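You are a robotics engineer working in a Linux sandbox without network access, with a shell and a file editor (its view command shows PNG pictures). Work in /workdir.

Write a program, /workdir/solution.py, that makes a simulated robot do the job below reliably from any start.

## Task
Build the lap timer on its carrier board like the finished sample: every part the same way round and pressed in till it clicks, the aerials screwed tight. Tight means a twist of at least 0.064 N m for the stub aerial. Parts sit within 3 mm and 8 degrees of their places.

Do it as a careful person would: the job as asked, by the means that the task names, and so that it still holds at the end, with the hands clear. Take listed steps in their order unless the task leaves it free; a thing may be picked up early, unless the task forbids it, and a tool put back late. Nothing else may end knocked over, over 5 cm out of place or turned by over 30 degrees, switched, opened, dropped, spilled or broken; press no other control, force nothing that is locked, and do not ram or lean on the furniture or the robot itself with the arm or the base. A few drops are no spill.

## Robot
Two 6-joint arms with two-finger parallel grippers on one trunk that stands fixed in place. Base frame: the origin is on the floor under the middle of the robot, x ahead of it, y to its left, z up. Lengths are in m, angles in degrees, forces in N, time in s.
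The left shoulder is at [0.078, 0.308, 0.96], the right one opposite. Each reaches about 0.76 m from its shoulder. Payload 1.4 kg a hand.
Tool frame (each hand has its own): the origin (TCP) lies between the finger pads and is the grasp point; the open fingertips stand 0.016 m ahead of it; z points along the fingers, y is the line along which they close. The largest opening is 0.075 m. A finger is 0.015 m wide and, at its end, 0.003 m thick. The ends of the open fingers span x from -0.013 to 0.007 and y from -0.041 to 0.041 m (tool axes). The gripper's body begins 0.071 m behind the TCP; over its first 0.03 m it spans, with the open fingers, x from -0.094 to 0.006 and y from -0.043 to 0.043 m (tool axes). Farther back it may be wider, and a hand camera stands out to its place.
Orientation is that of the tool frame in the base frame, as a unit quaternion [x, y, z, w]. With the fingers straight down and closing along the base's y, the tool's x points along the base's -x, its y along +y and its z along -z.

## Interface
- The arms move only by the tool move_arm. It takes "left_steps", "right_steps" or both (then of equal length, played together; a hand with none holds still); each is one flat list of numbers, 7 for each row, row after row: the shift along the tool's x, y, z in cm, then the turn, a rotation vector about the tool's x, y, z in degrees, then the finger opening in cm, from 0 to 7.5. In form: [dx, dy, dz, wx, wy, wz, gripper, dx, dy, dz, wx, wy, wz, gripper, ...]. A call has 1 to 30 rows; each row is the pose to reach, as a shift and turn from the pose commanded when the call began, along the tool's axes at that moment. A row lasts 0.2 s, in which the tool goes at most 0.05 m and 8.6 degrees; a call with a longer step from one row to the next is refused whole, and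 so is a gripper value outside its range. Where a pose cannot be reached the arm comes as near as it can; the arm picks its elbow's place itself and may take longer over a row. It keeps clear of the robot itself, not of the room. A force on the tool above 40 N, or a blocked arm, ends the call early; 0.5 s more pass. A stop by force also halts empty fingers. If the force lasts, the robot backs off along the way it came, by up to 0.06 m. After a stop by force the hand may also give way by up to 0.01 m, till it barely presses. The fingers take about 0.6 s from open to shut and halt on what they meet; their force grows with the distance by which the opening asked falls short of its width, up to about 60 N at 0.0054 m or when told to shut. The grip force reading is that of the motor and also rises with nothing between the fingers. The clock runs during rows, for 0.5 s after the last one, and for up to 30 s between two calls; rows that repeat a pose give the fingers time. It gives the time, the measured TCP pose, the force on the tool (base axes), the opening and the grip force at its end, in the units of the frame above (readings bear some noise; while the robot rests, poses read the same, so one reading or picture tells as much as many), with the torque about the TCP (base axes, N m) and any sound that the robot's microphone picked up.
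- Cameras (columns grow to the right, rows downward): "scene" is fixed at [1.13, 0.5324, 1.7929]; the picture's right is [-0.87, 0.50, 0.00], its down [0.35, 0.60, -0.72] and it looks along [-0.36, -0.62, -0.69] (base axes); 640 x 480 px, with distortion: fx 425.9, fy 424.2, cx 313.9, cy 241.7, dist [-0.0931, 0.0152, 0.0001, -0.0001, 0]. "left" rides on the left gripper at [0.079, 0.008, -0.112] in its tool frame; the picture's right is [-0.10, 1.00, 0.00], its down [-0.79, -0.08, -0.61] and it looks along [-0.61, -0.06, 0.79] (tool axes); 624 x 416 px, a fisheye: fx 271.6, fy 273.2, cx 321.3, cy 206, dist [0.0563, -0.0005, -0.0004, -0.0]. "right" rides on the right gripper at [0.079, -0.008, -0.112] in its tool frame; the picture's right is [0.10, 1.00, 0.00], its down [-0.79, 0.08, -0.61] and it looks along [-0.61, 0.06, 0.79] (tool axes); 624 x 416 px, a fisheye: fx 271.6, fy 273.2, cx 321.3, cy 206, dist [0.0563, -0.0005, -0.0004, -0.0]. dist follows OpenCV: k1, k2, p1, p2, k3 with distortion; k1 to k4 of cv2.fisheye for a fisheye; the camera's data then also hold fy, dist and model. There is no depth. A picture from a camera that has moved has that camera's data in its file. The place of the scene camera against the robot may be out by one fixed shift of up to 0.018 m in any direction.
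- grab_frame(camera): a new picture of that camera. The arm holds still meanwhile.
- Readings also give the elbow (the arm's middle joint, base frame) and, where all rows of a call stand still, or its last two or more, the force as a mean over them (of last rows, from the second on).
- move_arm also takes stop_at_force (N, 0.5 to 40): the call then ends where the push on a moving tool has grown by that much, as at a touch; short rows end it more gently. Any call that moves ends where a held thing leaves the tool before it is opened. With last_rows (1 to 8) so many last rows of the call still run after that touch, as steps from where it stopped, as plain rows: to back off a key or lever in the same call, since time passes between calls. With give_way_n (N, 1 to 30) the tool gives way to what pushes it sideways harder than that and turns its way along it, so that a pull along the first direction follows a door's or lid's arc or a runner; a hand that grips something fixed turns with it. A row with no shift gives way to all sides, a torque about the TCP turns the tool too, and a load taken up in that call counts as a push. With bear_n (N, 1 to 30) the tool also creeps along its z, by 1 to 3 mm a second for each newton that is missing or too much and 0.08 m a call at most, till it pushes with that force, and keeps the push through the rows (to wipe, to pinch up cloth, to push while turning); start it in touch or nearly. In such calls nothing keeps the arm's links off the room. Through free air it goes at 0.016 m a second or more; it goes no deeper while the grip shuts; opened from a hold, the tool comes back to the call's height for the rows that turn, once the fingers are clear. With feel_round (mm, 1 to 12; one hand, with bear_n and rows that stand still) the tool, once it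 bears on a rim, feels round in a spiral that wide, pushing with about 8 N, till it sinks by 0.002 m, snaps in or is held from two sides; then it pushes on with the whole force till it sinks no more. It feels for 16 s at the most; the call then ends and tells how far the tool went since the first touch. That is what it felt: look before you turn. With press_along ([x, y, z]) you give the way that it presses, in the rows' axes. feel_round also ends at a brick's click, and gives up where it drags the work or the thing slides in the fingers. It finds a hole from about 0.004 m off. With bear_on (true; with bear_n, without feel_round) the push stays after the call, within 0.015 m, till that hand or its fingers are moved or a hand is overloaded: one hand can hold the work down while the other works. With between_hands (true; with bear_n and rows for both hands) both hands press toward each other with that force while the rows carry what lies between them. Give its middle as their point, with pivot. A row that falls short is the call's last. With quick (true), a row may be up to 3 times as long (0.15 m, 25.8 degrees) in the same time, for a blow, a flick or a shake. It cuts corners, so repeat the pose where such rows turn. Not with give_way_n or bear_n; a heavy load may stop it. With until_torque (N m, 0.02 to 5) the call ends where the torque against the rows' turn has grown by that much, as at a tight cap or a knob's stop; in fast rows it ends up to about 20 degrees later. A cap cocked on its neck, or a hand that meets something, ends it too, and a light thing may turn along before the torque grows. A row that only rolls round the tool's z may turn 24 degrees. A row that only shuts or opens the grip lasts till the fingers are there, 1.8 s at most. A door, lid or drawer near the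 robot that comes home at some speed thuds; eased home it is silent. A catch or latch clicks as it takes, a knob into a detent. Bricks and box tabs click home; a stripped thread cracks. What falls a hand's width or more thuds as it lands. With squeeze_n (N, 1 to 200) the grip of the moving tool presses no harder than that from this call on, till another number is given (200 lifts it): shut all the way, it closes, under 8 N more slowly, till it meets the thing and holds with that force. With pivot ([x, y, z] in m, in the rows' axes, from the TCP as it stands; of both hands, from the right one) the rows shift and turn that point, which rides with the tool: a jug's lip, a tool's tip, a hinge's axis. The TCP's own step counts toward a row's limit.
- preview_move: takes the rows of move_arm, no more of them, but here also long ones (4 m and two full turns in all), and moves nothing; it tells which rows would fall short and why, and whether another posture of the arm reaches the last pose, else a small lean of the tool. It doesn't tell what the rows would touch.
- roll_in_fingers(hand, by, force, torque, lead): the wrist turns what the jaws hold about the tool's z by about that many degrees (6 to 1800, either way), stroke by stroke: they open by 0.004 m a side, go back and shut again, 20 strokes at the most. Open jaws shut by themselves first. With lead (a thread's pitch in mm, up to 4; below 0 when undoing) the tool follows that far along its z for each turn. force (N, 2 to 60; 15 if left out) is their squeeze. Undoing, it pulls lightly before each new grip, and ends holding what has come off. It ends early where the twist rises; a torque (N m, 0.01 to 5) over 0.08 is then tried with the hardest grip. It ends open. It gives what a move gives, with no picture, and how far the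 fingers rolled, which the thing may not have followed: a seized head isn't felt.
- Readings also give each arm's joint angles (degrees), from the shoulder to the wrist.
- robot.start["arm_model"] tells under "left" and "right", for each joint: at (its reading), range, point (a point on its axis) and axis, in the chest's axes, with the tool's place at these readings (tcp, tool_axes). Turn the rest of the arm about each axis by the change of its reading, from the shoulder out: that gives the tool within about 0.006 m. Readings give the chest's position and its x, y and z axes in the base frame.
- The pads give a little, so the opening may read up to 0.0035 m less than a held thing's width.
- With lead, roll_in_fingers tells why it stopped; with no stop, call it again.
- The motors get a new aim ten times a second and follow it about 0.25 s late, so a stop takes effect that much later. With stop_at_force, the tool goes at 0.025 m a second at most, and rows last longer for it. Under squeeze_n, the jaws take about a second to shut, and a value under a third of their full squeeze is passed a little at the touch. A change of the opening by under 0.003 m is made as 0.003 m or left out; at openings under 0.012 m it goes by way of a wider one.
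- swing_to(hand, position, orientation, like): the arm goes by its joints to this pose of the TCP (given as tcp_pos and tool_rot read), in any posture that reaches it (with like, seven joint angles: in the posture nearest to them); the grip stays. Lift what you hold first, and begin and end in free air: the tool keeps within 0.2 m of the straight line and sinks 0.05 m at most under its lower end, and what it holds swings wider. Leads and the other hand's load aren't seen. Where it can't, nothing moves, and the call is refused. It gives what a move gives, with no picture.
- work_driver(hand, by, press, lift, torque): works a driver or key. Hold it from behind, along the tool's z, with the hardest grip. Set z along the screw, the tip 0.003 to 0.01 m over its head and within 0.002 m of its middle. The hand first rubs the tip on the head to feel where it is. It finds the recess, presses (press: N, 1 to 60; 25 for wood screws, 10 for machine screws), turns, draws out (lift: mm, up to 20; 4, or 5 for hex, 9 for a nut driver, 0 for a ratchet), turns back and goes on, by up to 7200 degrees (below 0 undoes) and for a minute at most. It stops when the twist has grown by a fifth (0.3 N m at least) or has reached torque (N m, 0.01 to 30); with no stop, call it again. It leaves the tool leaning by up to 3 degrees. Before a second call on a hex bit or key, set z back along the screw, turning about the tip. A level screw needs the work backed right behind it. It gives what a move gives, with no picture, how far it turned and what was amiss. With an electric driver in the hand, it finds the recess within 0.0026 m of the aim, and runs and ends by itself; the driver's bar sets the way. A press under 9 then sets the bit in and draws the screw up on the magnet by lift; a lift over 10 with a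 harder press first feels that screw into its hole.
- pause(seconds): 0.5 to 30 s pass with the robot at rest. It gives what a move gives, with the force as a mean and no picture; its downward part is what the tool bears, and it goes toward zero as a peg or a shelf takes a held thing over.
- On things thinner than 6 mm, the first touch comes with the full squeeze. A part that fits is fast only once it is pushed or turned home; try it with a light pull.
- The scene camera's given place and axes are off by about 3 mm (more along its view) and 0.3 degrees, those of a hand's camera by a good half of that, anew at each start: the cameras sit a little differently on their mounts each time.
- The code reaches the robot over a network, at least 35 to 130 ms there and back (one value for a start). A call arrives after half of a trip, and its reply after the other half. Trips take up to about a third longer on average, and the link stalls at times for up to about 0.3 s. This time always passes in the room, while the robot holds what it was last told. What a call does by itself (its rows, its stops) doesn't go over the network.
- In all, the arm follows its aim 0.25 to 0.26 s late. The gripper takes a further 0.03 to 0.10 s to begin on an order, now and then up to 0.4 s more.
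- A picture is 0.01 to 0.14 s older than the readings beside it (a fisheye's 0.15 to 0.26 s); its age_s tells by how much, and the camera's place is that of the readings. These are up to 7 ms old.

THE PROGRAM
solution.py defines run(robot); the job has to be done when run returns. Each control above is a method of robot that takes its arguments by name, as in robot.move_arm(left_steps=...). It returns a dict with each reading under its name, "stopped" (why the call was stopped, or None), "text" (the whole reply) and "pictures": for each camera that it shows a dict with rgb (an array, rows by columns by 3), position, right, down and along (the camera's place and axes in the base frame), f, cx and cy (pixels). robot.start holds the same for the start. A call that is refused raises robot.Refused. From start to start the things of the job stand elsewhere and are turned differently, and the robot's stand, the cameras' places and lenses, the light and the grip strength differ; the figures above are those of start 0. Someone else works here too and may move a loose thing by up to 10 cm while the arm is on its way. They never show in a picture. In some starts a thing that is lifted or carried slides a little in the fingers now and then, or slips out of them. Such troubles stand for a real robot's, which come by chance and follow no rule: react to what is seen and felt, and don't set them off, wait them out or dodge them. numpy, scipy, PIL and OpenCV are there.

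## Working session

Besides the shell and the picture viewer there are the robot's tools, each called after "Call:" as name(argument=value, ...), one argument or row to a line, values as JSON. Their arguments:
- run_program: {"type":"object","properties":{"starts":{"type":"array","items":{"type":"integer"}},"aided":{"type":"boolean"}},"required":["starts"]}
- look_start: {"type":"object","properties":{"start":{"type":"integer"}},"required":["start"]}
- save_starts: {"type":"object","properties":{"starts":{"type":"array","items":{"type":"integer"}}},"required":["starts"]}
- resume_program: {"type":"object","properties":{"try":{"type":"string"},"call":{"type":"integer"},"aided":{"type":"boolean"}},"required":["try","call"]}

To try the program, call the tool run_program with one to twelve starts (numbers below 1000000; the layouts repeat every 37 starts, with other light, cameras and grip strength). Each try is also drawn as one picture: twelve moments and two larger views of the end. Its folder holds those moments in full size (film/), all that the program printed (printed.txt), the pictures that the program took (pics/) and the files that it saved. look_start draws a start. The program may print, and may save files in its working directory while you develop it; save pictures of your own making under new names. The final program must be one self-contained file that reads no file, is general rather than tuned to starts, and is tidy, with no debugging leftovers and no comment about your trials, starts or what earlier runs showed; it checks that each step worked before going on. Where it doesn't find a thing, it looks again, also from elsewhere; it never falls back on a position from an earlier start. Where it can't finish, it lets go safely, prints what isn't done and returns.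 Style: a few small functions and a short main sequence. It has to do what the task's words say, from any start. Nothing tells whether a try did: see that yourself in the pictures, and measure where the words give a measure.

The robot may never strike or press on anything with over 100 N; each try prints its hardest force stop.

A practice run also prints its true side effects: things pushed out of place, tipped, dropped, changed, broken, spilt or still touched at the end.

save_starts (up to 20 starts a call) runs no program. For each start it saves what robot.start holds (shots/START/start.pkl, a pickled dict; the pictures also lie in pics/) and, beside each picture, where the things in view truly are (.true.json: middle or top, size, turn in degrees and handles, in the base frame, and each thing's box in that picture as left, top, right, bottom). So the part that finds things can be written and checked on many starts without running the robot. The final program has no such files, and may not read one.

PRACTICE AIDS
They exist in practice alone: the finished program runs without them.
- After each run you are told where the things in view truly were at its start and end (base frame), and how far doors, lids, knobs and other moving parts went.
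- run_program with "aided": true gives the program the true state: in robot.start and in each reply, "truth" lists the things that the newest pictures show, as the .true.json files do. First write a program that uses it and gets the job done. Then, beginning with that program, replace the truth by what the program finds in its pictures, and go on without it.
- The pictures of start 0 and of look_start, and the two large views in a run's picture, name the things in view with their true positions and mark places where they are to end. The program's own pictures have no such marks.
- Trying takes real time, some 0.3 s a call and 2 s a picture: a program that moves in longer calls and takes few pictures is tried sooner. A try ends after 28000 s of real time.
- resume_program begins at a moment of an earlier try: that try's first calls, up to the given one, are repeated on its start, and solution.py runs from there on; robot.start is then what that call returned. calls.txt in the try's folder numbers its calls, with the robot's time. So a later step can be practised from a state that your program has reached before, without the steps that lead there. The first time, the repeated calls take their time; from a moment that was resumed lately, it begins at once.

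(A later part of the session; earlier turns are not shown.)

```bash
cd /workdir; cat src/h_job.py
```

```text
# ---------------------------------------------------------------- taking parts and fitting them

SQUEEZE = 60
TOUCH, BEAR, DRAG = 2.5, 6, 4.2  # N: to rest a part on its socket, to keep it down, to slide it
SHORT = 2.5  # how far short of its socket a part is set down before it is slid there
DITHER = (0, 1, -1, 0)  # try by try: what the camera judges least well is varied
THREAD, TIGHT = 1460, .09  # the turn that runs an aerial down to its stop, and the twist in N m that proves it tight


class Hold:
    """A part on its way in a hand."""

    def __init__(self, bench, arm, part, grasp):
        self.bench, self.arm, self.part, self.grasp = bench, arm, part, grasp
        self.kind, self.planned, self.home = part.kind, grasp.pose, part.pose
        self.drift = np.eye(4)  # from the pictures' frame to that of the arm's readings

    def reach(self):
        """Brings the open fingers round the part, by a last look from just over it."""
        arm, part, grasp = self.arm, self.part, self.grasp
        self.bench.rig.use(arm)
        arm.opening = grasp.width + PLAY
        arm.hover(at(z=26) @ part.pose @ grasp.pose)
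        view = self.bench.look(arm)
        if self.bench.refine(view, part, 10) < .4:
            if all(norm(origin(failed) - part.middle) > 35 for failed in self.bench.failures):
                raise Trouble('the %s does not lie as it did' % self.kind.name)
            part.pose = self.home  # it was found here twice, and just shows badly from this side
        self.planned = grasp.pose = turn('z', -gap(self.home, part.pose)[5] * self.kind.round) @ grasp.pose
        hand = arm.pose @ inv(view.tool) @ part.pose @ grasp.pose
        miss = arm.lower(hand, 26)
        if 2 < np.abs(miss).max() < 5:
            miss = arm.lower(hand, 26)
        if np.abs(miss).max() > 5:
            raise Trouble('the hand did not get down to the %s' % self.kind.name)
        grasp.pose = grasp.pose @ at(*-(miss @ hand[:3, :3]) * [1, 0, 1])

    def take(self):
        self.reach()
        self.arm.grip(0, squeeze_n=SQUEEZE)
        self.check_grip()
        if not self.comes_free():
            raise Trouble('the %s does not come up' % self.kind.name)
        self.bench.loose.remove(self.part)
        self.arm.load, self.bench.rig.heard = put(inv(self.grasp.pose), corners(self.kind.solids)), ''
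        self.arm.lift(22)
        self.sight(depth_trust=.5, spin_trust=self.kind is BUZZER)

    def check_grip(self):
        if not -3.6 < self.arm.width - self.grasp.width < 1.5:
            raise Trouble('the hand does not hold the %s squarely' % self.kind.name)

    def comes_free(self):
        """Eases off and pulls lightly. Tells whether the hand rose."""
        self.arm.play(self.arm.joints, 10, rest=0)
        start = self.arm.pose
        self.arm.go(at(z=13) @ start, stride=6, rest=0)
        return self.arm.pose[2, 3] - start[2, 3] > 4

    def find(self, view):
        """Fits the part in the fingers to a picture; more freely if it seems to have slid."""
        expected, pads = view.tool @ inv(self.grasp.pose), self.grasp.pose @ at(z=12)
        self.part.pose = expected
        match, seen = self.bench.locate(view, self.part, expected, spread(2, .7, 2, 1, 3, 1, pose=pads), 6)
        for tilt in (0, 12, -12) if match < .6 else ():
            self.part.pose = guess = expected @ pads @ turn('y', tilt) @ inv(pads)
            other = self.bench.locate(view, self.part, guess, spread(5, .7, 5, 1, 8, 1, pose=pads), 18)
            match, seen = other if other[0] > max(match + .1, .5) else (match, seen)
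        return match, seen

    def sight(self, resting=None, depth_trust=.15, spin_trust=0):
        """Measures the part in the fingers. Gives how the arm's readings stand against the picture.

        A picture tells little of the part's distance; the height of the pose in which it is resting tells more.
        """
        arm, part = self.arm, self.part
        self.check_grip()
        part.pose = arm.pose @ inv(self.grasp.pose)
        view = self.bench.look(arm, [part])
        expected, (match, seen) = view.tool @ inv(self.grasp.pose), self.find(view)
        if match < .25:
            raise Trouble('the %s has shifted in the fingers' % self.kind.name)
        spin = gap(expected, seen)[5] * (self.kind is BUZZER)
        axes = facing(view.camera, put(expected, [0, 0, self.kind.size[2] / 2]))
        change = gap(axes, seen @ turn('z', -spin) @ inv(expected) @ axes)
        change *= np.where(abs(change) > 5, 1, [1, 1, depth_trust, .5, .5, .5])
        change[2:] *= np.clip((match - .3) / .3, 0, 1)
        if resting is not None and view.information is not None:
            height = np.clip(resting[2, 3], seen[2, 3] - 1.3, seen[2, 3] + 1.8)
            too_low = height - (axes @ step(change) @ inv(axes) @ expected)[2, 3]
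            change[2] += too_low * (abs(too_low) < 4) * axes[2, 2] / (axes[2, 2] ** 2 + .06)
        part.pose = axes @ step(change) @ inv(axes) @ expected @ turn('z', spin * spin_trust)
        self.grasp.pose, self.planned = inv(part.pose) @ view.tool, turn('z', -spin * spin_trust) @ self.planned
        return arm.pose @ inv(view.tool)

    def rough_grasp(self):
        """The grasp to plan with: the planned one unless the part lies quite otherwise in the fingers."""
        return self.planned if norm(gap(self.planned, self.grasp.pose) / [4, 4, 4, 8, 8, 8]) < 1 else self.grasp.pose

    def hand(self, pose):
        return self.drift @ pose @ self.grasp.pose

    def let_go(self):
        self.arm.grip(self.arm.opening or min(self.arm.width + PLAY, 75))
        self.arm.load = np.zeros((0, 3))
        self.arm.lift(20, 10)
        self.arm.rise()

    def set_down(self, planner):
        """Lays the part on the best free spot, or else back where it was."""
        pose = planner.best_stage(self.arm, self.rough_grasp(), self.grasp.width)
        if pose is None:
            self.grasp.pose, pose = self.planned, planner.best_stage(self.arm, self.planned, self.grasp.width)
        self.drift, self.part.pose = np.eye(4), self.home if pose is None else pose
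        self.arm.hover(at(z=9) @ self.hand(self.part.pose))
        self.arm.lower(at(z=-5) @ self.hand(self.part.pose), 16, True)
        self.let_go()
        self.bench.loose.append(self.part)

    def abandon(self, planner):
        """Frees the hand after a mishap, and notes where to look for the part."""
        arm, part = self.arm, self.part
        if part not in self.bench.loose:
            for _ in range(3):
                with suppress(Trouble):
                    if arm.width > 3 and self.comes_free():
                        return self.set_down(planner)
            tips = put(arm.pose, [0, 0, 12])
            part.pose = at(*tips[:2], max(height_at(self.bench.ground, tips), BENCH)) @ rests(self.kind)[0]
            self.bench.loose.append(part)
        self.let_go()


class Fitting:
    """A held part's way into its seat. The soft arm is steered by the forces that it is to put on the part's foot."""

    def __init__(self, hold, seat, terrain):
        self.hold, self.arm, self.kind, self.seat, self.terrain = hold, hold.arm, hold.kind, seat, terrain
        self.hollow, self.twist = min(self.kind.lean) < 0, 0
        points = corners(moved(seat, self.kind.solids))
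        foot = points[points[:, 2] < points[:, 2].min() + .2]
        self.centre = (foot.min(0) + foot.max(0)) / 2
        self.foot = (foot - self.centre) * (.3 if self.hollow else 1)
        self.across = facing(seat @ hold.grasp.pose @ self.arm.mount(self.arm.errors), self.centre)[:3, 0]
        self.away = np.cross(UP, self.across)

    def pose(self, shift=0, lean=np.zeros(3), twist=0.0):
        """The part at the socket's mouth, leant along a level vector so that its lowest edge is at the rim."""
        attitude = step(np.r_[0, 0, 0, np.cross(UP, lean)]) @ turn('z', twist + self.twist)
        place = self.centre + shift + UP * (self.kind.rim - put(attitude, self.foot)[:, 2].min())
        return self.hold.bench.carrier @ at(*place) @ attitude @ at(*-self.centre) @ self.seat

    def pushing(self, pose, force):
        return self.arm.pushing(self.hold.hand(pose), put(self.hold.drift @ pose @ inv(self.seat), self.centre), force)

    def offset(self, pose):
        """How far a pose of the part is beside its seat, over it and tilted."""
        change = gap(self.hold.bench.carrier @ at(*self.centre), pose @ inv(self.seat) @ at(*self.centre))
        return np.array([norm(change[:2]), change[2], norm(change[3:5])])

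    def sits(self, pose):
        """Tells whether the part is in its socket or on its stud, if only just."""
        return (self.offset(pose) < [5, self.kind.rim * .7, 8]).all()

    def clicked(self):
        return 'snap' in self.arm.rig.heard or 'click' in self.arm.rig.heard

    def hindrance(self, poses):
        """What speaks against the hand's poses with the part in these."""
        hands = np.array(poses) @ self.hold.grasp.pose
        return self.terrain.cost(hands, self.hold.grasp.width).clip(0, 80) + (6 - self.arm.slack(hands)).clip(0) ** 2

    def ways_in(self):
        """The pairs of level ways along which the part can be slid into its socket, the best first."""
        signs = [np.c_[[a, b]] for a in (1, -1) for b in (1, -1)]
        pairs = [sign * self.away for sign in signs[::3]] if self.hollow else [sign * np.eye(3)[:2] for sign in signs]
        pairs = [ways * np.c_[np.not_equal(self.kind.lean, 0)] for ways in pairs]
        costs = self.hindrance([self.pose(-SHORT * ways.sum(0), self.kind.lean @ ways) for ways in pairs])
        return [pairs[i] for i in np.argsort(costs) if costs[i] < costs.min() + 8]

    def gauge(self, ways):
        """Takes the part's measure over the socket and, resting on the rim, beside it."""
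        hold, aside = self.hold, self.across * np.copysign(SHORT, self.across @ ways.sum(0))
        self.arm.hover(at(z=5) @ hold.hand(self.pose(aside, self.kind.lean @ ways)))
        hold.drift = hold.sight()
        if self.hindrance([self.pose(-UP * self.kind.rim / 2)])[0] >= 80:
            raise Trouble('the %s cannot go in as it is held' % self.kind.name)
        if self.kind is not CELL:
            beside = self.pose(aside, self.kind.lean @ ways)
            self.arm.lower(hold.hand(beside), 8, True)
            self.arm.play(self.pushing(beside, -TOUCH * UP), 4)
            hold.sight(beside)
            self.arm.play(self.arm.joints, 10, rest=0)
            self.arm.go(at(z=6) @ self.arm.pose, stride=6, rest=0)

    def hook(self, ways, aim):
        """Sets the dipped edge into the socket, slides it to one wall and along that to the next, and rights the part."""
        short, lean, along_wall = ways * (1 if self.hollow else SHORT), self.kind.lean @ ways, ways[1] + ways[0] / 3
        moves = [(self.pose(aim - short.sum(0), lean), 0), (self.pose(aim - short[1], lean), ways[0]),
                 (self.pose(aim, lean), along_wall / norm(along_wall))]
        wiggle = 4 if self.kind is BUZZER else 1.5
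        moves += [(self.pose(aim, lean * share, twist * wiggle), ways.sum(0) * share / 4)
                  for share, twist in ((.7, 0), (.35, 0), (0, 1), (0, -1), (0, 0))]
        self.arm.lower(self.hold.hand(moves[0][0]), 8, True)
        self.arm.sweep([self.pushing(pose, DRAG * way - BEAR * UP) for pose, way in moves], (6, 6, 6, 3, 2, 2, 3, 2))

    def enter(self, attempt):
        """Brings the part into the mouth of its socket, each time in another way."""
        pairs, self.twist = self.ways_in(), 4 * DITHER[attempt] * (self.kind is BUZZER)
        ways = pairs[attempt % len(pairs)]
        self.gauge(ways)
        self.hook(ways, self.away * (.8 * self.hollow + 1.8 * DITHER[attempt] * np.sign(ways.sum(0) @ self.away)))

    def press(self, force, rocking):
        """Presses ever harder, rocking the part by so many degrees, and eases off. Tells whether it has clicked."""
        home, count = -UP * self.kind.rim, 20 if rocking else 9
        leans = turn('z', np.arange(count) * 36)[:, :3, 0] * rocking
        forces = np.linspace(BEAR + 2 * rocking, force, count)
        commands = [self.pushing(self.pose(home, lean), -push * UP) for lean, push in zip(leans, forces)]
        self.arm.sweep([*commands, self.pushing(self.pose(home), 0 * UP)], [2] + [1] * (count - 1) + [6])
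        return self.clicked()

    def plug(self):
        """Presses the part in. Tells whether it clicked; if not, it sits in its socket."""
        hold = self.hold
        for attempt in range(len(DITHER)):
            self.enter(attempt)
            beside, over, _ = self.offset(inv(hold.drift) @ self.arm.pose @ inv(hold.grasp.pose))
            if beside < 5 and over < self.kind.rim + 1.5 and (self.press(21, 0) or self.press(28, 3)):
                return True
            hold.sight(depth_trust=.6)
            if self.sits(hold.part.pose) or not hold.comes_free():
                return self.clicked()
        raise Trouble('the %s did not go into its socket' % self.kind.name)

    def start_thread(self):
        """Sets the aerial on its stud and gives it a first turn."""
        hold = self.hold
        for attempt in range(len(DITHER)):
            self.enter(attempt)
            hold.drift = hold.sight()
            if self.sits(hold.part.pose):
                costs = self.hindrance([self.pose(-UP * 3, twist=-angle) for angle in range(30, 140, 5)])
                self.stroke(25 + 5 * np.argmax(np.r_[costs, np.inf] > 14), 4, squeeze_n=22)
                return False
            hold.comes_free()
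        raise Trouble('the aerial did not go onto its stud')

    def stroke(self, angle, force, **options):
        """Turns the aerial clockwise while bearing on it, and eases off. Leads the carrier back if it has crept."""
        arm, start, shares = self.arm, self.arm.pose, np.linspace(0, 1, 13)
        stud = put(self.hold.drift @ self.hold.bench.carrier, self.centre)
        homeward = np.clip((self.centre - stud) * [.3, .3, 0], -2, 2)
        hands = at(*np.outer(homeward, shares)) @ at(*stud) @ turn('z', -angle * shares) @ at(*-stud) @ start
        arm.follow(np.array([arm.pushing(hand, stud, -force * UP) for hand in hands]), rest=0, **options)
        if not arm.stopped:
            arm.play(arm.solve(hands[-1]), 30, rest=0)
        self.hold.part.turned -= gap(np.eye(4), arm.pose @ inv(start))[5]


class Fastening(Fitting):
    """The work on a part that sits on its seat and is not yet fast."""

    def sight_carrier(self):
        view = self.hold.bench.look(self.arm)
        if view.information is not None:
            self.hold.drift = self.arm.pose @ inv(view.tool)
        return view.information is not None

    def hand(self, twist=0):
        return self.hold.hand(self.pose(-UP * self.kind.rim / 2, twist=twist))

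    def approach(self, opening):
        arm = self.arm
        arm.rig.use(arm)
        arm.opening, arm.rig.heard = opening, ''
        arm.hover(at(z=26) @ self.hand())
        if not self.sight_carrier():
            raise Trouble('the carrier does not show from over the %s' % self.kind.name)
        arm.lower(self.hand(), 26, True)

    def push_home(self):
        """Presses on the part's top with the shut fingertips. Tells whether it clicked."""
        hand = self.seat @ self.hold.grasp.pose
        tip = put(hand, [np.clip(-40 * hand[2, 0], -6, 5), 0, FINGER[0, 0]])
        top = np.r_[self.centre[:2], corners(self.hold.part.solids)[:, 2].max()]
        self.hold.grasp.pose = inv(self.seat) @ at(*top - tip) @ hand
        self.approach(0)
        return self.press(30, 0)

    def screw(self, angle):
        """Screws the aerial on, stroke by stroke. Tells whether it stood the twist that makes it tight."""
        arm, part, opening = self.arm, self.hold.part, self.hold.grasp.width + PLAY + 3
        self.approach(opening)
        for _ in range(int(max(THREAD - part.turned, 0) + 720) // angle):
            down = part.turned > THREAD
            arm.grip(0, squeeze_n=40 if down else 22, rest=0)
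            self.hold.check_grip()
            self.sight_carrier()
            self.stroke(angle, 1 if down else 4, **dict(swing=4, until_torque=TIGHT) if down else {})
            if arm.stopped:
                return down and 'torque' in arm.stopped
            arm.grip(opening, rest=0)
            arm.follow(arm.solve(np.array([self.hand(twist) for twist in np.linspace(-angle, 0, 13)])), rest=0)
        return False

    def review(self):
        """Looks whether the part still sits on its seat. If not, it counts as loose again."""
        bench, part = self.hold.bench, self.hold.part
        view = bench.look_at(self.arm, put(bench.carrier, part.middle), 170, 3)
        seen = Part(self.kind, self.pose(-UP * self.kind.rim / 2))
        bench.fitted.remove(part)
        match, seen.pose = bench.locate(view, seen, seen.pose, spread(1.5, 1.5, 3, 5, 5, 5), 8)
        if match > .4 and self.sits(seen.pose):
            bench.fitted.append(part)
        else:
            bench.loose.append(seen)
        bench.update()


# ---------------------------------------------------------------- the job

# Parts at the back come first, while the hand still has room there.
ORDER = [(FUSE, 0), (BUZZER, 0), *[(kind, row) for kind in (AERIAL, RECEIVER) for row in (1, 2, 0, 3)],
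         *[(kind, 0) for kind in (POWER, DISPLAY, PROCESSOR, LOGGER, CELL)], (CELL, 1), (KNOB, 0), (START_CAP, 0), (STOP_CAP, 0)]
PATIENCE = 6500  # seconds after which nothing new is begun


def choose(bench, kind, seat):
    """The loose part of this kind that is easiest to bring to the seat, and the arm to look at it with."""
    plans = [(part, *Planner(bench, kind, seat, [part]).first_step(part)) for part in bench.loose_of(kind)]
    part, arm, grasp, _ = min(plans, key=lambda plan: min(plan[2].cost, 200) - 8 * min(plan[0].quality, .6))
    return part, arm if grasp.cost < np.inf else bench.rig.arm_near(part.middle)


def in_the_way(bench, part, seat, cost):
    """A loose part that has to be cleared away before this one can go to the seat, if any."""
    for other in bench.loose:
        from_part, from_seat = (norm((other.middle - point)[:2]) for point in (part.middle, origin(seat)))
        if other is not part and (from_seat < 25 or cost > BLOCKED and min(from_part, from_seat) < 80):
            if from_seat < 25 or Planner(bench, part.kind, seat, [part, other]).first_step(part)[1].cost < cost - 15:
                return other


def carry(bench, planner, part, seat):
    """Takes a part and fits it or lays it down on its way. Tells whether it is fast on its seat now."""
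    arm, grasp, fits = planner.first_step(part)
    if grasp.cost == np.inf:
        raise Trouble('the %s cannot be gripped as it lies' % part.kind.name)
    hold, hand = Hold(bench, arm, part, grasp), part.pose @ grasp.pose
    try:
        hold.take()
        twin = planner.best_seat(arm, hold.rough_grasp(), grasp.width) if fits else None
        if twin is None:
            hold.set_down(planner)
            return False
        fitting, hand = Fitting(hold, seat @ twin, planner.at_seat), seat @ twin @ grasp.pose
        fast = fitting.start_thread() if part.kind is AERIAL else fitting.plug()
    except Exception:
        bench.failures.append(hand)
        hold.abandon(planner)
        raise
    bench.fitted.append(Part(part.kind, seat @ twin, fast, part.turned))
    bench.update()
    hold.let_go()
    return fast


def fasten(bench, part):
    """Screws on or pushes home a part that sits on its seat. Tells whether it is fast now."""
    planner = Planner(bench, part.kind, bench.carrier @ part.pose, [])
    arm, grasp, angle = planner.best_swing()
    work, hand = Fastening(Hold(bench, arm, part, grasp), part.pose, planner.at_seat), planner.seat @ grasp.pose
    try:
        part.quality = work.screw(max(angle, 15)) if part.kind is AERIAL else work.push_home()
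    finally:
        work.hold.let_go()
        if not part.quality:
            bench.failures.append(hand)
            work.review()
    return part.quality


def advance(bench, kind, seat, angle):
    """Makes one move toward filling a seat. Tells whether a part is fast on it now."""
    for part in bench.fitted:
        if np.allclose(origin(part.pose), origin(seat)):
            return part.quality or fasten(bench, part)
    if not bench.loose_of(kind):
        bench.search(kind, angle)
    part = bench.spot(*choose(bench, kind, bench.carrier @ seat), angle)
    planner = Planner(bench, kind, bench.carrier @ seat, [part])
    arm, grasp, _ = planner.first_step(part)
    other = in_the_way(bench, part, planner.seat, grasp.cost)
    if other:
        part, reserved = bench.spot(other, bench.rig.arm_near(other.middle), angle), grow(height_map(part.solids), 70) > -100
        planner = Planner(bench, part.kind, None, [part], reserved)
    return carry(bench, planner, part, seat)


def install(bench, kind, seat, angle):
    """Fills a seat, looking from another side after each mishap. Tells whether that worked."""
    for _ in range(14):
        if bench.rig.time > PATIENCE:
            break
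        try:
            if advance(bench, kind, seat, angle):
                return True
        except Missing as trouble:
            print(trouble)
            break
        except Exception as trouble:
            print(trouble)
            angle += 1
    return False


def run(robot):
    bench, todo = Bench(Rig(robot)), list(ORDER)
    try:
        for arm in bench.rig.arms:
            bench.rig.calibrate(arm)
            bench.survey(arm)
        for angle in range(3):
            bench.missed.clear()
            for kind, row in list(todo):
                if (kind is not LOGGER or (PROCESSOR, 0) not in todo) and install(bench, kind, kind.seats[row], angle):
                    todo.remove((kind, row))
        for arm in bench.rig.arms:
            arm.park()
    except Trouble as trouble:
        print(trouble)
    print('Not done: ' + ', '.join(kind.name for kind, _ in todo) if todo else 'The lap timer is built.')
```

```bash
cd /workdir; cat src/e_arm.py src/f_plan.py
```

```text
# ---------------------------------------------------------------- the arms

DOWN = turn('y', 180)
WRIST = np.array([-44, 0, -166.3])
UPPER_ARM, FOREARM, ELBOW_KINK = 264.0, np.hypot(245, 60), np.degrees(np.arctan2(60, 245))
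LIMITS = np.array([(-100, 75), (-60, 117), (ELBOW_KINK + 5, 170), (-87.5, 87.5), (3, 177), (-117.5, 117.5)]).T
STIFFNESS = np.array([80, 80, 80, 10, 10, 10]) * 1e3  # N mm per radian
FRICTION, RUN_UP = .27, 1.0  # how far a joint lags in its direction of motion, and the way that brings this about
LONGEST_PUSH = 300  # how far a command may lie beyond the hand
TRUNK = np.array([(97, 0, -125, 1), (-95, 0, -85, 1)]), (170, 215)  # two points of the hand and the least x for each
PARKED = np.array([-50, 5, 100, 70, 90, 0.])

# Unknowns of an arm: six joint offsets, the camera's shift and turn on its mount, three joints' sag, two links' lengths.
ERROR_SPREAD = np.r_[1.2, [2] * 5, 1.2, 1.2, 1.7, [.15] * 3, .4, .7, 2, 4, 4]
USUAL_SAG = np.array([0, 1.8, 7.5])


def forward(side, joints, longer=(0, 0)):
    q = np.moveaxis(joints, -1, 0)
    return (at(60, 300 * side, 960) @ turn('z', -side * q[0]) @ at(20) @ turn('y', q[1]) @ at(z=UPPER_ARM + longer[0])
            @ turn('y', q[2] - 90 - ELBOW_KINK) @ at(FOREARM + longer[1]) @ turn('y', q[3] - 90 + ELBOW_KINK) @ at(z=-74)
            @ turn('x', side * (q[4] - 90)) @ turn('z', side * q[5]) @ DOWN @ at(*-WRIST))


def inverse(side, pose, longer=(0, 0)):
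    """The joints for a pose in the base frame, and how much farther the arm could stretch."""
    upper, fore = UPPER_ARM + longer[0], FOREARM + longer[1]
    x, y, z = np.moveaxis(origin(pose) + pose[..., :3, :3] @ WRIST - [60, 300 * side, 960], -1, 0)
    heading = np.degrees(np.arctan2(y, x))
    hand = turn('z', -heading) @ pose @ DOWN
    pitch = np.arctan2(hand[..., 0, 2], hand[..., 2, 2])
    lean, roll = -np.arcsin(np.clip(hand[..., 1, 2], -1, 1)), np.arctan2(hand[..., 1, 0], hand[..., 1, 1])
    out, up = np.hypot(x, y) - 20 + 74 * np.sin(pitch), z + 74 * np.cos(pitch)
    bend = np.arccos(np.clip((out ** 2 + up ** 2 - upper ** 2 - fore ** 2) / (2 * upper * fore), -1, .996))
    shoulder = np.degrees(np.arctan2(out, up) - np.arctan2(fore * np.sin(bend), upper + fore * np.cos(bend)))
    elbow = np.degrees(bend) + ELBOW_KINK
    joints = np.stack([-side * heading, shoulder, elbow, np.degrees(pitch) - shoulder - elbow + 180,
                       90 + side * np.degrees(lean), side * np.degrees(roll)], -1)
    return joints, upper + fore - np.hypot(out, up)


def misreading(joints, errors):
    """By how much the joints truly stand off their readings."""
    upper, fore, hand = np.moveaxis(np.radians(np.cumsum(joints[..., 1:4], -1)), -1, 0)
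    wrist_load = .1 * np.sin(hand)
    elbow_load = wrist_load + .454 * np.sin(fore - np.radians(ELBOW_KINK))
    loads = np.stack([elbow_load + .792 * np.sin(upper), elbow_load, wrist_load], -1)
    offsets = errors[:6] + np.zeros_like(joints)
    offsets[..., 1:4] += (USUAL_SAG + errors[12:15]) * loads
    return offsets


def pointing(point, yaw=0.0, pitch=0.0):
    """A hand pose with level jaws: straight down, leant forward by pitch, then turned by yaw."""
    return at(*point) @ turn('z', yaw) @ turn('y', -np.asarray(pitch)) @ DOWN


def hull_points(opening):
    """Points all over the hand's surface and its camera."""
    points = [(x, y, z) for x, z in ((95, -96), (97, -130), (60, -96), (35, -85), (8, -71), (20, -150), (-50, -150))
              for y in (-24, -12, 0, 12, 24)]
    depths = np.r_[16, 13, 9, 4, -4, -13, -25, -38, -48, -71]
    for side in (1, -1):
        rings = finger_rings(opening, side).reshape(len(FINGER), -1)
        rings = np.stack([np.interp(-depths, -FINGER[:, 0], column) for column in rings.T], 1).reshape(-1, 4, 3)
        points += [*rings.reshape(-1, 3), *(rings[:, 1] + rings[:, 2]) / 2, *(rings[:2, 0] + rings[:2, 3]) / 2]
    return np.array(points, float)


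class Arm:
    """One arm with its camera. It is moved by true poses; what it is told makes up for its known errors."""

    def __init__(self, rig, name, side):
        self.rig, self.name, self.side = rig, name, side
        self.lens = Lens(rig.robot.start['pictures'][name])
        self.errors = np.zeros(len(ERROR_SPREAD))
        self.tcp_sightings = []
        self.opening = 75.0
        self.load = np.zeros((0, 3))
        self.note(rig.robot.start)
        self.aim, self.lag, self.stopped = self.joints, np.zeros(6), None

    def note(self, reply):
        axes = Rotation.from_quat(reply[self.name + '_tool_rot']).as_matrix()
        self.joints = inverse(self.side, frame(axes, np.multiply(reply[self.name + '_tcp_pos'], 1e3)))[0]
        self.width = reply[self.name + '_grip_width'] * 1e3
        self.rig.heard += str(reply.get('heard') or '')
        self.rig.time = reply['time']

    def mount(self, errors):
        nominal = at(78.9, 7.7 * self.side, -112.3) @ turn('z', 90 + 5.6 * self.side) @ turn('x', -37.75)
        return nominal @ step(errors[6:12])

    def pose_at(self, joints):
        return self.rig.base @ forward(self.side, joints + misreading(joints, self.errors), self.errors[15:])

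    @property
    def pose(self):
        return self.pose_at(self.joints)

    def solve(self, pose):
        """The joints to tell for a pose, or for the nearest one within reach."""
        joints = inverse(self.side, inv(self.rig.base) @ pose, self.errors[15:])[0]
        return np.clip(joints - misreading(joints - misreading(joints, self.errors), self.errors), *LIMITS)

    def slack(self, poses):
        """How far poses are from the arm's limits, in degrees, with 2 mm of reach counted as one."""
        poses = inv(self.rig.base) @ poses
        joints, stretch = inverse(self.side, poses, self.errors[15:])
        joints = joints - misreading(joints, self.errors)
        room = np.minimum(stretch, (poses[..., 0, :] @ TRUNK[0].T - TRUNK[1]).min(-1))
        return np.minimum(np.minimum(joints - LIMITS[0], LIMITS[1] - joints).min(-1), room / 2)

    def rows(self, start, path, stride, swing=8.0):
        """Spaces rows along a path of joints, by at most so many mm and degrees."""
        path = np.vstack([start, path])
        path = np.linspace(path[:-1], path[1:], 6, axis=1).reshape(-1, 6)
        poses = forward(self.side, path)
        steps = gap(poses[:-1], poses[1:])
        effort = np.r_[0, np.cumsum(np.maximum(norm(steps[:, :3], axis=1) / stride, norm(steps[:, 3:], axis=1) / swing))]
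        marks = np.linspace(0, effort[-1], int(effort[-1]) + 2)[1:]
        return np.stack([np.interp(marks, effort, column) for column in path.T], 1)

    def send(self, rows, **options):
        """Plays rows of joints."""
        for chunk in np.array_split(rows, (len(rows) + 29) // 30):
            steps = gap(forward(self.side, self.aim), forward(self.side, chunk))
            steps = np.c_[steps[:, :3] / 10, steps[:, 3:], np.full(len(chunk), self.opening / 10)]
            reply = self.rig.robot.move_arm(**{self.name + '_steps': steps.ravel().tolist()}, **options)
            self.note(reply)
            self.aim, self.stopped = chunk[-1], reply['stopped']
            if self.stopped or any('out of reach' in key for key in reply):
                self.aim = np.clip(self.joints, *LIMITS)
                self.rig.renew()
                break

    def renew(self):
        """Commands the arm's aim outright; all other moves are steps from the last command."""
        pose = forward(self.side, self.aim)
        with suppress(self.rig.robot.Refused):
            self.note(self.rig.robot.swing_to(
                hand=self.name, position=(origin(pose) / 1e3).tolist(), like=np.insert(self.aim, 2, 0).tolist(),
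                orientation=Rotation.from_matrix(pose[:3, :3]).as_quat().tolist()))

    def play(self, path, stride=40.0, swing=8.0, rest=1, **options):
        rows = self.rows(self.aim, path, stride, swing)
        self.send(np.vstack([rows, *[rows[-1]] * rest]), **options)

    def sweep(self, commands, counts):
        """Goes through the commands in so many rows each. An arm that strains counts as blocked where a call ends."""
        ends = np.vstack([self.aim, commands])
        self.send(np.vstack([np.linspace(a, b, max(count, len(self.rows(a, b, 45))) + 1)[1:]
                             for a, b, count in zip(ends, ends[1:], counts)]))

    def line(self, start, end):
        change = gap(start, end)
        shares = np.linspace(0, 1, 13)[1:]
        return self.solve(np.array([start @ step(change * share) for share in shares]))

    def follow(self, path, **options):
        """Plays a path of joints, each told ahead by as much as its friction keeps it back."""
        self.play(np.clip(path + FRICTION * np.tanh(3 * np.gradient(path, axis=0)), *LIMITS), **options)

    def go(self, *poses, **options):
        """Moves through the poses in straight lines."""
        poses = [self.pose_at(self.aim), *poses]
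        self.play(np.vstack([self.line(a, b) for a, b in zip(poses, poses[1:])]), **options)

    def lower(self, pose, height, touching=False):
        """Comes straight down to a pose, and learns by how much the joints lag there. Gives the shift that is left.

        A run-up makes every joint arrive from a known side, so that its friction acts alike each time.
        """
        path = self.solve(at(z=np.linspace(height, 0, 5)) @ pose)
        way = np.sign(path[-1] - path[0] + .1)
        path = np.clip(path + self.lag + way * FRICTION, *LIMITS)
        run_up = np.clip(path[0] - way * (RUN_UP - way * (path[-1] - path[0])).clip(0), *LIMITS)
        self.send(np.vstack([self.rows(self.aim, path[0], 15), run_up, run_up, self.rows(run_up, path, 7), path[-1]]))
        miss = origin(pose) - origin(self.pose)
        if not touching and np.abs(miss).max() < 5:
            self.lag = np.clip(self.lag + self.solve(pose) - self.joints, -1.5, 1.5)
        return miss

    def hover(self, pose):
        """Travels to a pose in free air and comes down to it as it will come down to the work below."""
        self.travel(at(z=12) @ pose, rest=0)
        self.lag = np.zeros(6)
        self.lower(pose, 12)

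    def lift(self, height, stride=15):
        self.go(at(z=height) @ self.pose, stride=stride)

    def raised(self, poses):
        """The poses, lifted till the hand and its load clear all that stands on the bench."""
        points = np.r_[hull_points(self.width), self.load] @ np.swapaxes(poses[:, :3, :3], 1, 2) + origin(poses)[:, None]
        need = (height_at(self.rig.skyline, points) - points[..., 2]).max(1)
        return at(z=maximum_filter1d(need, 5).clip(0)) @ poses

    def rise(self, stride=20):
        self.go(*self.raised(self.pose[None]), stride=stride, rest=0)

    def travel(self, pose, rest=1):
        """Goes up, across by the joints and down to a pose."""
        for _ in range(3):
            start, goal = self.pose_at(self.aim), self.solve(pose)
            across = self.raised(self.pose_at(np.linspace(self.aim, goal, 25)))
            up = self.rows(self.aim, self.line(start, across[0]), 30)
            over = self.rows(up[-1], self.solve(across), 42)
            down = self.rows(over[-1], self.line(across[-1], pose), 22)
            self.send(np.vstack([up, over, over[-1], down, *[down[-1]] * rest]))
            if self.stopped or np.abs(self.aim - goal).max() < 4:
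                break
        if self.stopped:
            raise Trouble('the %s arm was stopped on its way' % self.name)

    def park(self):
        if np.abs(self.aim - PARKED).max() > 3:
            self.travel(self.pose_at(PARKED), rest=0)

    def grip(self, opening, **options):
        self.opening = opening
        self.play(self.aim, **options)

    def pushing(self, pose, point, force):
        """The command with which the soft joints, held in a pose, push on a point with a force."""
        joints = self.solve(pose)
        changes = self.pose_at(joints + np.eye(6) * 1e-3) @ inv(self.pose_at(joints))
        torques = (changes[:, :3] @ np.r_[point, 1] - point) @ force / np.radians(1e-3)
        commands = np.clip(joints + np.degrees(torques / STIFFNESS) * np.linspace(0, 1, 60)[:, None],
                           LIMITS[0] - [0, 0, 4, 0, 0, 0], LIMITS[1])
        ahead = norm(origin(forward(self.side, commands)) - origin(forward(self.side, joints)), axis=1)
        return commands[ahead < LONGEST_PUSH][-1]

    def look(self):
        reply = self.rig.robot.grab_frame(camera=self.name)
        picture = reply['pictures'][self.name]
        self.rig.heard += str(reply.get('heard') or '')
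        left, _, right = np.linalg.svd(np.stack([picture['right'], picture['down'], picture['along']], 1))
        camera = frame(left @ right, np.multiply(picture['position'], 1e3))
        self.joints = inverse(self.side, camera @ inv(self.mount(np.zeros(12))))[0]
        mount = self.mount(self.errors)
        return View(picture['rgb'], self.lens, self.pose @ mount, mount, self.width, self.joints)

    def viewpoint(self, point, distance, yaws=(0, 20, -20), steepest=-10):
        """An easy pose from which the point shows well clear of the fingers."""
        shoulder = put(self.rig.base, [60, 300 * self.side, 960])
        heading = np.degrees(np.arctan2(*(point - shoulder)[1::-1]))
        pitch, yaw = (a.ravel() for a in np.meshgrid(np.arange(steepest, 56, 4), yaws))
        mount = self.mount(self.errors)
        poses = pointing(point, heading + yaw, pitch) @ at(*-put(mount @ turn('x', 19), [0, 0, distance]))
        return self.raised(poses[[np.argmin(pitch + np.abs(yaw) / 5 + 9 * np.maximum(8 - self.slack(poses), 0))]])[0]


def locate_carrier(picture):
    """The base frame in the carrier's, roughly, from the green board and the pink mat in the scene picture."""
    xs, ys = np.arange(200, 900, 2), np.arange(-800, 600, 2)
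    ground = np.stack(np.broadcast_arrays(xs[:, None], ys, CARRIER_HEIGHT), -1) / 1e3 - picture['position']
    seen = ground.reshape(-1, 3) @ np.stack([picture['right'], picture['down'], picture['along']], 1)
    matrix = np.array([[picture['f'], 0, picture['cx']], [0, picture['fy'], picture['cy']], [0, 0, 1]])
    pixels = cv2.projectPoints(seen, np.zeros(3), np.zeros(3), matrix, np.array(picture['dist'], float))[0]
    top = cv2.remap(picture['rgb'], pixels.reshape(len(xs), len(ys), 2).astype(F32), None, cv2.INTER_LINEAR) + F32(8)
    red, green, blue = np.moveaxis(top, -1, 0)

    def count(mask, length, width):
        return cv2.boxFilter(mask.astype(F32), -1, (width // 2, length // 2), normalize=False)

    board, mat = (green > 1.12 * blue) & (green > 1.02 * red), (red > 1.15 * green) & (blue > green)
    score = 2 * count(board, 140, 220) - count(board, 170, 250) + np.roll(count(mat, 126, 280), (36, 144), (0, 1)) / 2
    row, column = np.unravel_index(score.argmax(), score.shape)
    return at(-xs[row], -ys[column], -CARRIER_HEIGHT)


class Rig:
    """Both arms and where the robot stands against the carrier."""

    def __init__(self, robot):
        self.robot, self.time, self.heard = robot, 0.0, ''
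        self.base = locate_carrier(robot.start['pictures']['scene'])
        self.arms = Arm(self, 'right', -1), Arm(self, 'left', 1)
        self.sightings = {arm: [] for arm in self.arms}
        self.skyline = np.full(MAP_SIZE, 80, F32)
        self.renew()

    def renew(self):
        """At the start and after a stop the commands of both arms are not known."""
        for arm in self.arms:
            arm.renew()

    def use(self, arm):
        for other in self.arms:
            if other is not arm:
                other.park()

    def arm_near(self, point):
        return self.arms[int(put(inv(self.base), point)[1] > 0)]

    def learn(self, arm, view, information):
        """Fits the robot's stand and the arms' errors to all the camera poses that the carrier has shown."""
        weights = np.linalg.cholesky(inv(inv(information + np.eye(6) * 1e-4) + inv(spread(.9, .9, .9, .3, .3, .3)))).T
        self.sightings[arm].append((view.joints, inv(view.camera), weights))

        def unpack(x):
            return turn('z', x[2]) @ at(x[0], x[1], -CARRIER_HEIGHT), np.split(x[3:], 2)

        def misses(x):
            (base, both), terms = unpack(x), [x[2:3] / .25]
            for a, errors in zip(self.arms, both):
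                terms.append(errors / ERROR_SPREAD)
                if self.sightings[a]:
                    joints, boards, trust = map(np.array, zip(*self.sightings[a]))
                    cameras = base @ forward(a.side, joints + misreading(joints, errors), errors[15:]) @ a.mount(errors)
                    terms.append((trust @ gap(np.eye(4), cameras @ boards)[..., None]).ravel())
                    terms.append((origin(inv(a.mount(errors))) - np.median(a.tcp_sightings, 0)) / [.15, .3, .8])
            return np.concatenate(terms)

        yaw = gap(np.eye(4), self.base)[5]
        x = np.r_[origin(turn('z', -yaw) @ self.base)[:2], yaw, self.arms[0].errors, self.arms[1].errors]
        x = least_squares(misses, x, method='lm').x
        self.base, (self.arms[0].errors, self.arms[1].errors) = unpack(x)

    def calibrate(self, arm):
        """Looks at the carrier from several sides to learn the arm's errors."""
        self.use(arm)
        for y, distance, yaws, steepest in ((20, 250, [0], 5), (0, 200, [-45, -30], 10), (40, 190, [40, 25], 20),
                                            (30, 185, [0], 42), (50, 220, [-20, 20], -10)):
            arm.travel(arm.viewpoint(np.array([-10, y * arm.side, 0]), distance, np.multiply(yaws, arm.side), steepest))
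            view = arm.look()
            arm.tcp_sightings.append(finger_offset(view, arm.mount(np.zeros(12))))
            information = register(view, CARRIER, reaches=(12,) if self.sightings[arm] else (50, 12), doubt=20)
            if information is not None:
                self.learn(arm, view, information)
        if len(self.sightings[arm]) < 2:
            raise Trouble('the %s hand did not find the carrier board' % arm.name)


# ---------------------------------------------------------------- planning how to take and put a part

PLAY = 9       # how much wider than a part the jaws open
REGRASP = 7    # the cost of setting a part down and taking it anew
BLOCKED = 30   # the cost of having to clear another part away


@dataclass
class Grasp:
    """The hand's pose in a part's frame, the part's width between the jaws and what speaks against it; or arrays."""
    pose: np.ndarray
    width: np.ndarray
    cost: np.ndarray


@cache
def grasps(kind):
    ways = []
    for depth, cost in ((1.2, 12), (2.5, 2), (4, 1.25), (6.5, .8)):
        pads = at(z=depth - FINGER[0, 0])
        for spin in range(0, 360 // kind.symmetry, 15 if kind.round else 90):
            ways += [(turn('z', spin) @ pointing((0, 0, hold), 0, angle) @ pads, kind.size[1 - spin // 90 % 2], cost)
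                     for hold in kind.holds for angle in range(-180, 180, 5)]
        if kind in (CELL, AERIAL):
            ways += [(at(z=kind.size[2] / 2) @ turn('x', way) @ pads, kind.size[2], cost + 3) for way in (90, -90)]
    poses, widths, costs = map(np.array, zip(*ways))
    if kind is BUZZER:  # its square plug shows only from the side
        costs = costs + 8 * (poses[:, 2, 0] + .3).clip(0)
    return Grasp(poses, widths, costs)


def hand_points(hands, width):
    """Points on hands that open and shut round this width, lowered by a margin that grows toward the wrist."""
    shut = hull_points(width)
    points = np.r_[hull_points(width + PLAY), shut[shut[:, 2] > 0]].astype(F32)
    placed = points @ np.swapaxes(hands[:, :3, :3], 1, 2).astype(F32) + origin(hands)[:, None].astype(F32)
    placed[..., 2] -= np.interp(-points[:, 2], [-13, 40, 95], [.3, 2, 5])
    return placed


class Terrain:
    """What is in a hand's way: fixed things forbid a pose, loose ones and a narrow miss make it dearer."""

    def __init__(self, fixed, loose):
        self.heights = height_map([solid for part in loose for solid in part.solids], fixed)
        self.layers = np.dstack([grow(fixed, 2)] + [grow(self.heights, margin) for margin in (2, 4, 7, 11)])

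    def cost(self, hands, width):
        points = hand_points(hands, width)
        depths = (height_at(self.layers, points) - points[..., 2:]).max(1)
        return np.where(depths[:, 0] > 3, np.inf, (depths / 1.5).clip(0, [2, 1, 1, 1, 1]) @ [10, BLOCKED, 4, 1.5, .5])

    def free_spots(self, radius, reserved):
        """The roomiest level spot near the front in each stretch of the bench."""
        heights = self.heights
        uneven = (grow(heights, 1) + grow(-heights, 1) > .5) | (heights < BENCH - 1) | (heights > 3) | reserved
        room = cv2.distanceTransform(np.uint8(~uneven), cv2.DIST_L2, 5) - radius
        x, y = np.indices(MAP_SIZE) + MAP_START[:, None, None]
        merit = np.where((room > 4) & (x < 30) & ((x < -75) | (abs(y) > 115)), room.clip(0, 22) - x / 8, -np.inf)
        spots = []
        for middle in range(-420, 300, 85):
            stretch = np.s_[:, middle - 35 - MAP_START[1]:middle + 35 - MAP_START[1]]
            best = np.unravel_index(merit[stretch].argmax(), merit[stretch].shape)
            if merit[stretch][best] > -np.inf:
                spots.append([array[stretch][best] for array in (x, y, heights)])
        return spots


class Planner:
    """Finds the cheapest way for a part to its seat, by way of free spots on the bench if need be.

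    Without a seat the way ends on any free spot.
    """

    def __init__(self, bench, kind, seat, without, reserved=False):
        self.bench, self.kind, self.seat, self.reserved = bench, kind, seat, reserved
        self.arms, self.grasps = bench.rig.arms, grasps(kind)
        self.twins = turn('z', np.arange(kind.symmetry) * 360 / kind.symmetry)
        fixed, loose = bench.ground, [part for part in bench.loose if part not in without]
        self.terrain = Terrain(fixed, loose)
        self.direct = np.full((len(self.arms), len(self.grasps.cost)), np.inf)
        if seat is not None:
            seated = moved(seat, kind.solids)
            own_bay = grow(height_map(seated), 6) > -100
            self.at_seat = Terrain(np.where(own_bay, F32(corners(seated)[:, 2].min() + kind.floor), fixed), loose)
            self.direct = np.array([self.fitting(arm, self.grasps).min(0) for arm in self.arms])

    def costs(self, arm, poses, grasp, terrain, lean=.65):
        """What holding the part costs, by its pose, by its turns that look alike and by the grasp."""
        twins = poses[:, None] @ self.twins
        upward = np.einsum('pti,gij->jptg', twins[..., 2, :3].astype(F32), grasp.pose[:, :3, :3].astype(F32))
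        place = np.array(np.nonzero((abs(upward[1]) < lean) & (upward[2] < -.1) & (upward[0] < .7)))
        hands = twins[place[0], place[1]] @ grasp.pose[place[2]]
        slack = arm.slack(hands)
        place, hands, slack = place[:, slack > 1], hands[slack > 1], slack[slack > 1]
        pitched, leant = hands[:, 2, 0] ** 2, hands[:, 2, 1] ** 2
        cost = 3 * pitched + 20 * (pitched - .6).clip(0) + 12 * leant + 4 * (1 - slack / 14).clip(0) ** 2
        cost += (-arm.side * hands[:, 1, 3] - 130).clip(0) / 15  # far across the body an arm's errors are little known
        for width in np.unique(grasp.width):
            these = np.flatnonzero(grasp.width[place[2]] == width)
            for chunk in np.array_split(these, len(these) // 3000 + 1):
                cost[chunk] += terrain.cost(hands[chunk], width)
        for failed in self.bench.failures:
            cost += 5 * np.exp(-(((hands - failed)[:, :3] / [.6, .6, .6, 25]) ** 2).sum((1, 2)))
        table = np.full(upward.shape[1:], np.inf, F32)
        table[tuple(place)] = cost
        return table

    def seating(self, arm, grasp):
        """What each grasp costs at the seat. Jaws round a module's ends would land on its sockets."""
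        by_the_ends = abs(grasp.pose[:, :3, 1]) @ [self.kind.symmetry == 1, 0, 1] > .5
        return self.costs(arm, self.seat[None], grasp, self.at_seat)[0] + np.where(by_the_ends, np.inf, 0)

    def swings(self, arm, grasp):
        """The same for a hand that turns the part clockwise on its seat by 0, 15, 30 ... degrees."""
        costs = self.seating(arm, grasp)
        return np.maximum.accumulate([np.roll(costs, turns, 0) for turns in range(10 if self.kind is AERIAL else 1)])

    def fitting(self, arm, grasp):
        """What fitting costs, by the part's turn and the grasp. An aerial's thread must be started at once."""
        return self.swings(arm, grasp)[2 * (self.kind is AERIAL)]

    @cached_property
    def stages(self):
        """The poses in which the part may be set down, what the way on from each costs, and that for each grasp."""
        kind, poses, risks = self.kind, [], []
        for spot in self.terrain.free_spots(max(kind.size) / 2 + 4, self.reserved):
            for rest in rests(kind):
                if rest[2, 2] > -.5 and not (kind is CELL and rest[2, 2] > .5):
                    yaws = range(0, 360 // (kind.symmetry if rest[2, 2] > .5 else 1), 30)
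                    poses += [at(*spot) @ turn('z', yaw) @ rest for yaw in yaws]
                    risks += [0 if np.allclose(rest, rests(kind)[0]) or kind is FUSE else 5] * len(yaws)
        poses = np.array(poses).reshape(-1, 4, 4)
        holding = np.array([self.costs(arm, poses, self.grasps, self.terrain, .1).min(1) for arm in self.arms])
        onward, by_grasp = np.add(risks, REGRASP), self.direct
        for _ in range(3):
            if self.seat is not None:
                best = np.minimum(self.direct, by_grasp) + self.grasps.cost
                onward = np.add(risks, REGRASP) + (holding + best[:, None]).min((0, 2))
            by_grasp = (holding + onward[:, None]).min(1, initial=np.inf)
        return poses, onward, by_grasp

    def first_step(self, part):
        """The arm that takes the part, its grasp with the cost of the whole way, and whether it is to be fitted so."""
        taking = np.array([self.costs(arm, part.pose[None], self.grasps, self.terrain)[0] for arm in self.arms])
        sure_of_tilt = self.kind.round or self.bench.lies_level(part)
        totals, fits = taking + self.grasps.cost + np.where(sure_of_tilt, self.direct[:, None], np.inf), True
        if totals.min() >= self.direct.min() + REGRASP + 4:
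            staged = taking + self.grasps.cost + self.stages[2][:, None]
            totals, fits = (staged, False) if staged.min() < totals.min() else (totals, True)
        arm, twin, index = np.unravel_index(totals.argmin(), totals.shape)
        return self.arms[arm], Grasp(self.twins[twin] @ self.grasps.pose[index], self.grasps.width[index], totals.min()), fits

    def best_seat(self, arm, pose, width):
        """The turn on its seat that suits a part in this grasp best, or None if the grasp is of no use there."""
        costs = self.fitting(arm, Grasp(pose[None], np.array([width]), 0))[:, 0]
        return self.twins[costs.argmin()] if costs.min() < self.direct.min() + 25 else None

    def best_swing(self):
        """The arm and the grasp with which a part on its seat is best worked at, and the turn of a stroke."""
        costs = np.stack([self.swings(arm, self.grasps) for arm in self.arms], -1).T + self.grasps.cost[:, None, None]
        costs = costs + 40 / (np.arange(costs.shape[-1]) + .01)
        if costs.min() == np.inf:
            raise Trouble('the %s cannot be reached on its seat' % self.kind.name)
        arm, index, twin, steps = np.unravel_index(costs.argmin(), costs.shape)
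        return self.arms[arm], Grasp(self.twins[twin] @ self.grasps.pose[index], self.grasps.width[index], 0), 15 * steps

    def best_stage(self, arm, pose, width):
        """Where a part is best set down from a grasp, or None."""
        poses, onward, _ = self.stages
        costs = self.costs(arm, poses, Grasp(pose[None], np.array([width]), 0), self.terrain, .25)[..., 0]
        costs = costs + np.minimum(onward, 200)[:, None]
        if costs.min(initial=np.inf) < np.inf:
            stage, twin = np.unravel_index(costs.argmin(), costs.shape)
            return poses[stage] @ self.twins[twin]
```

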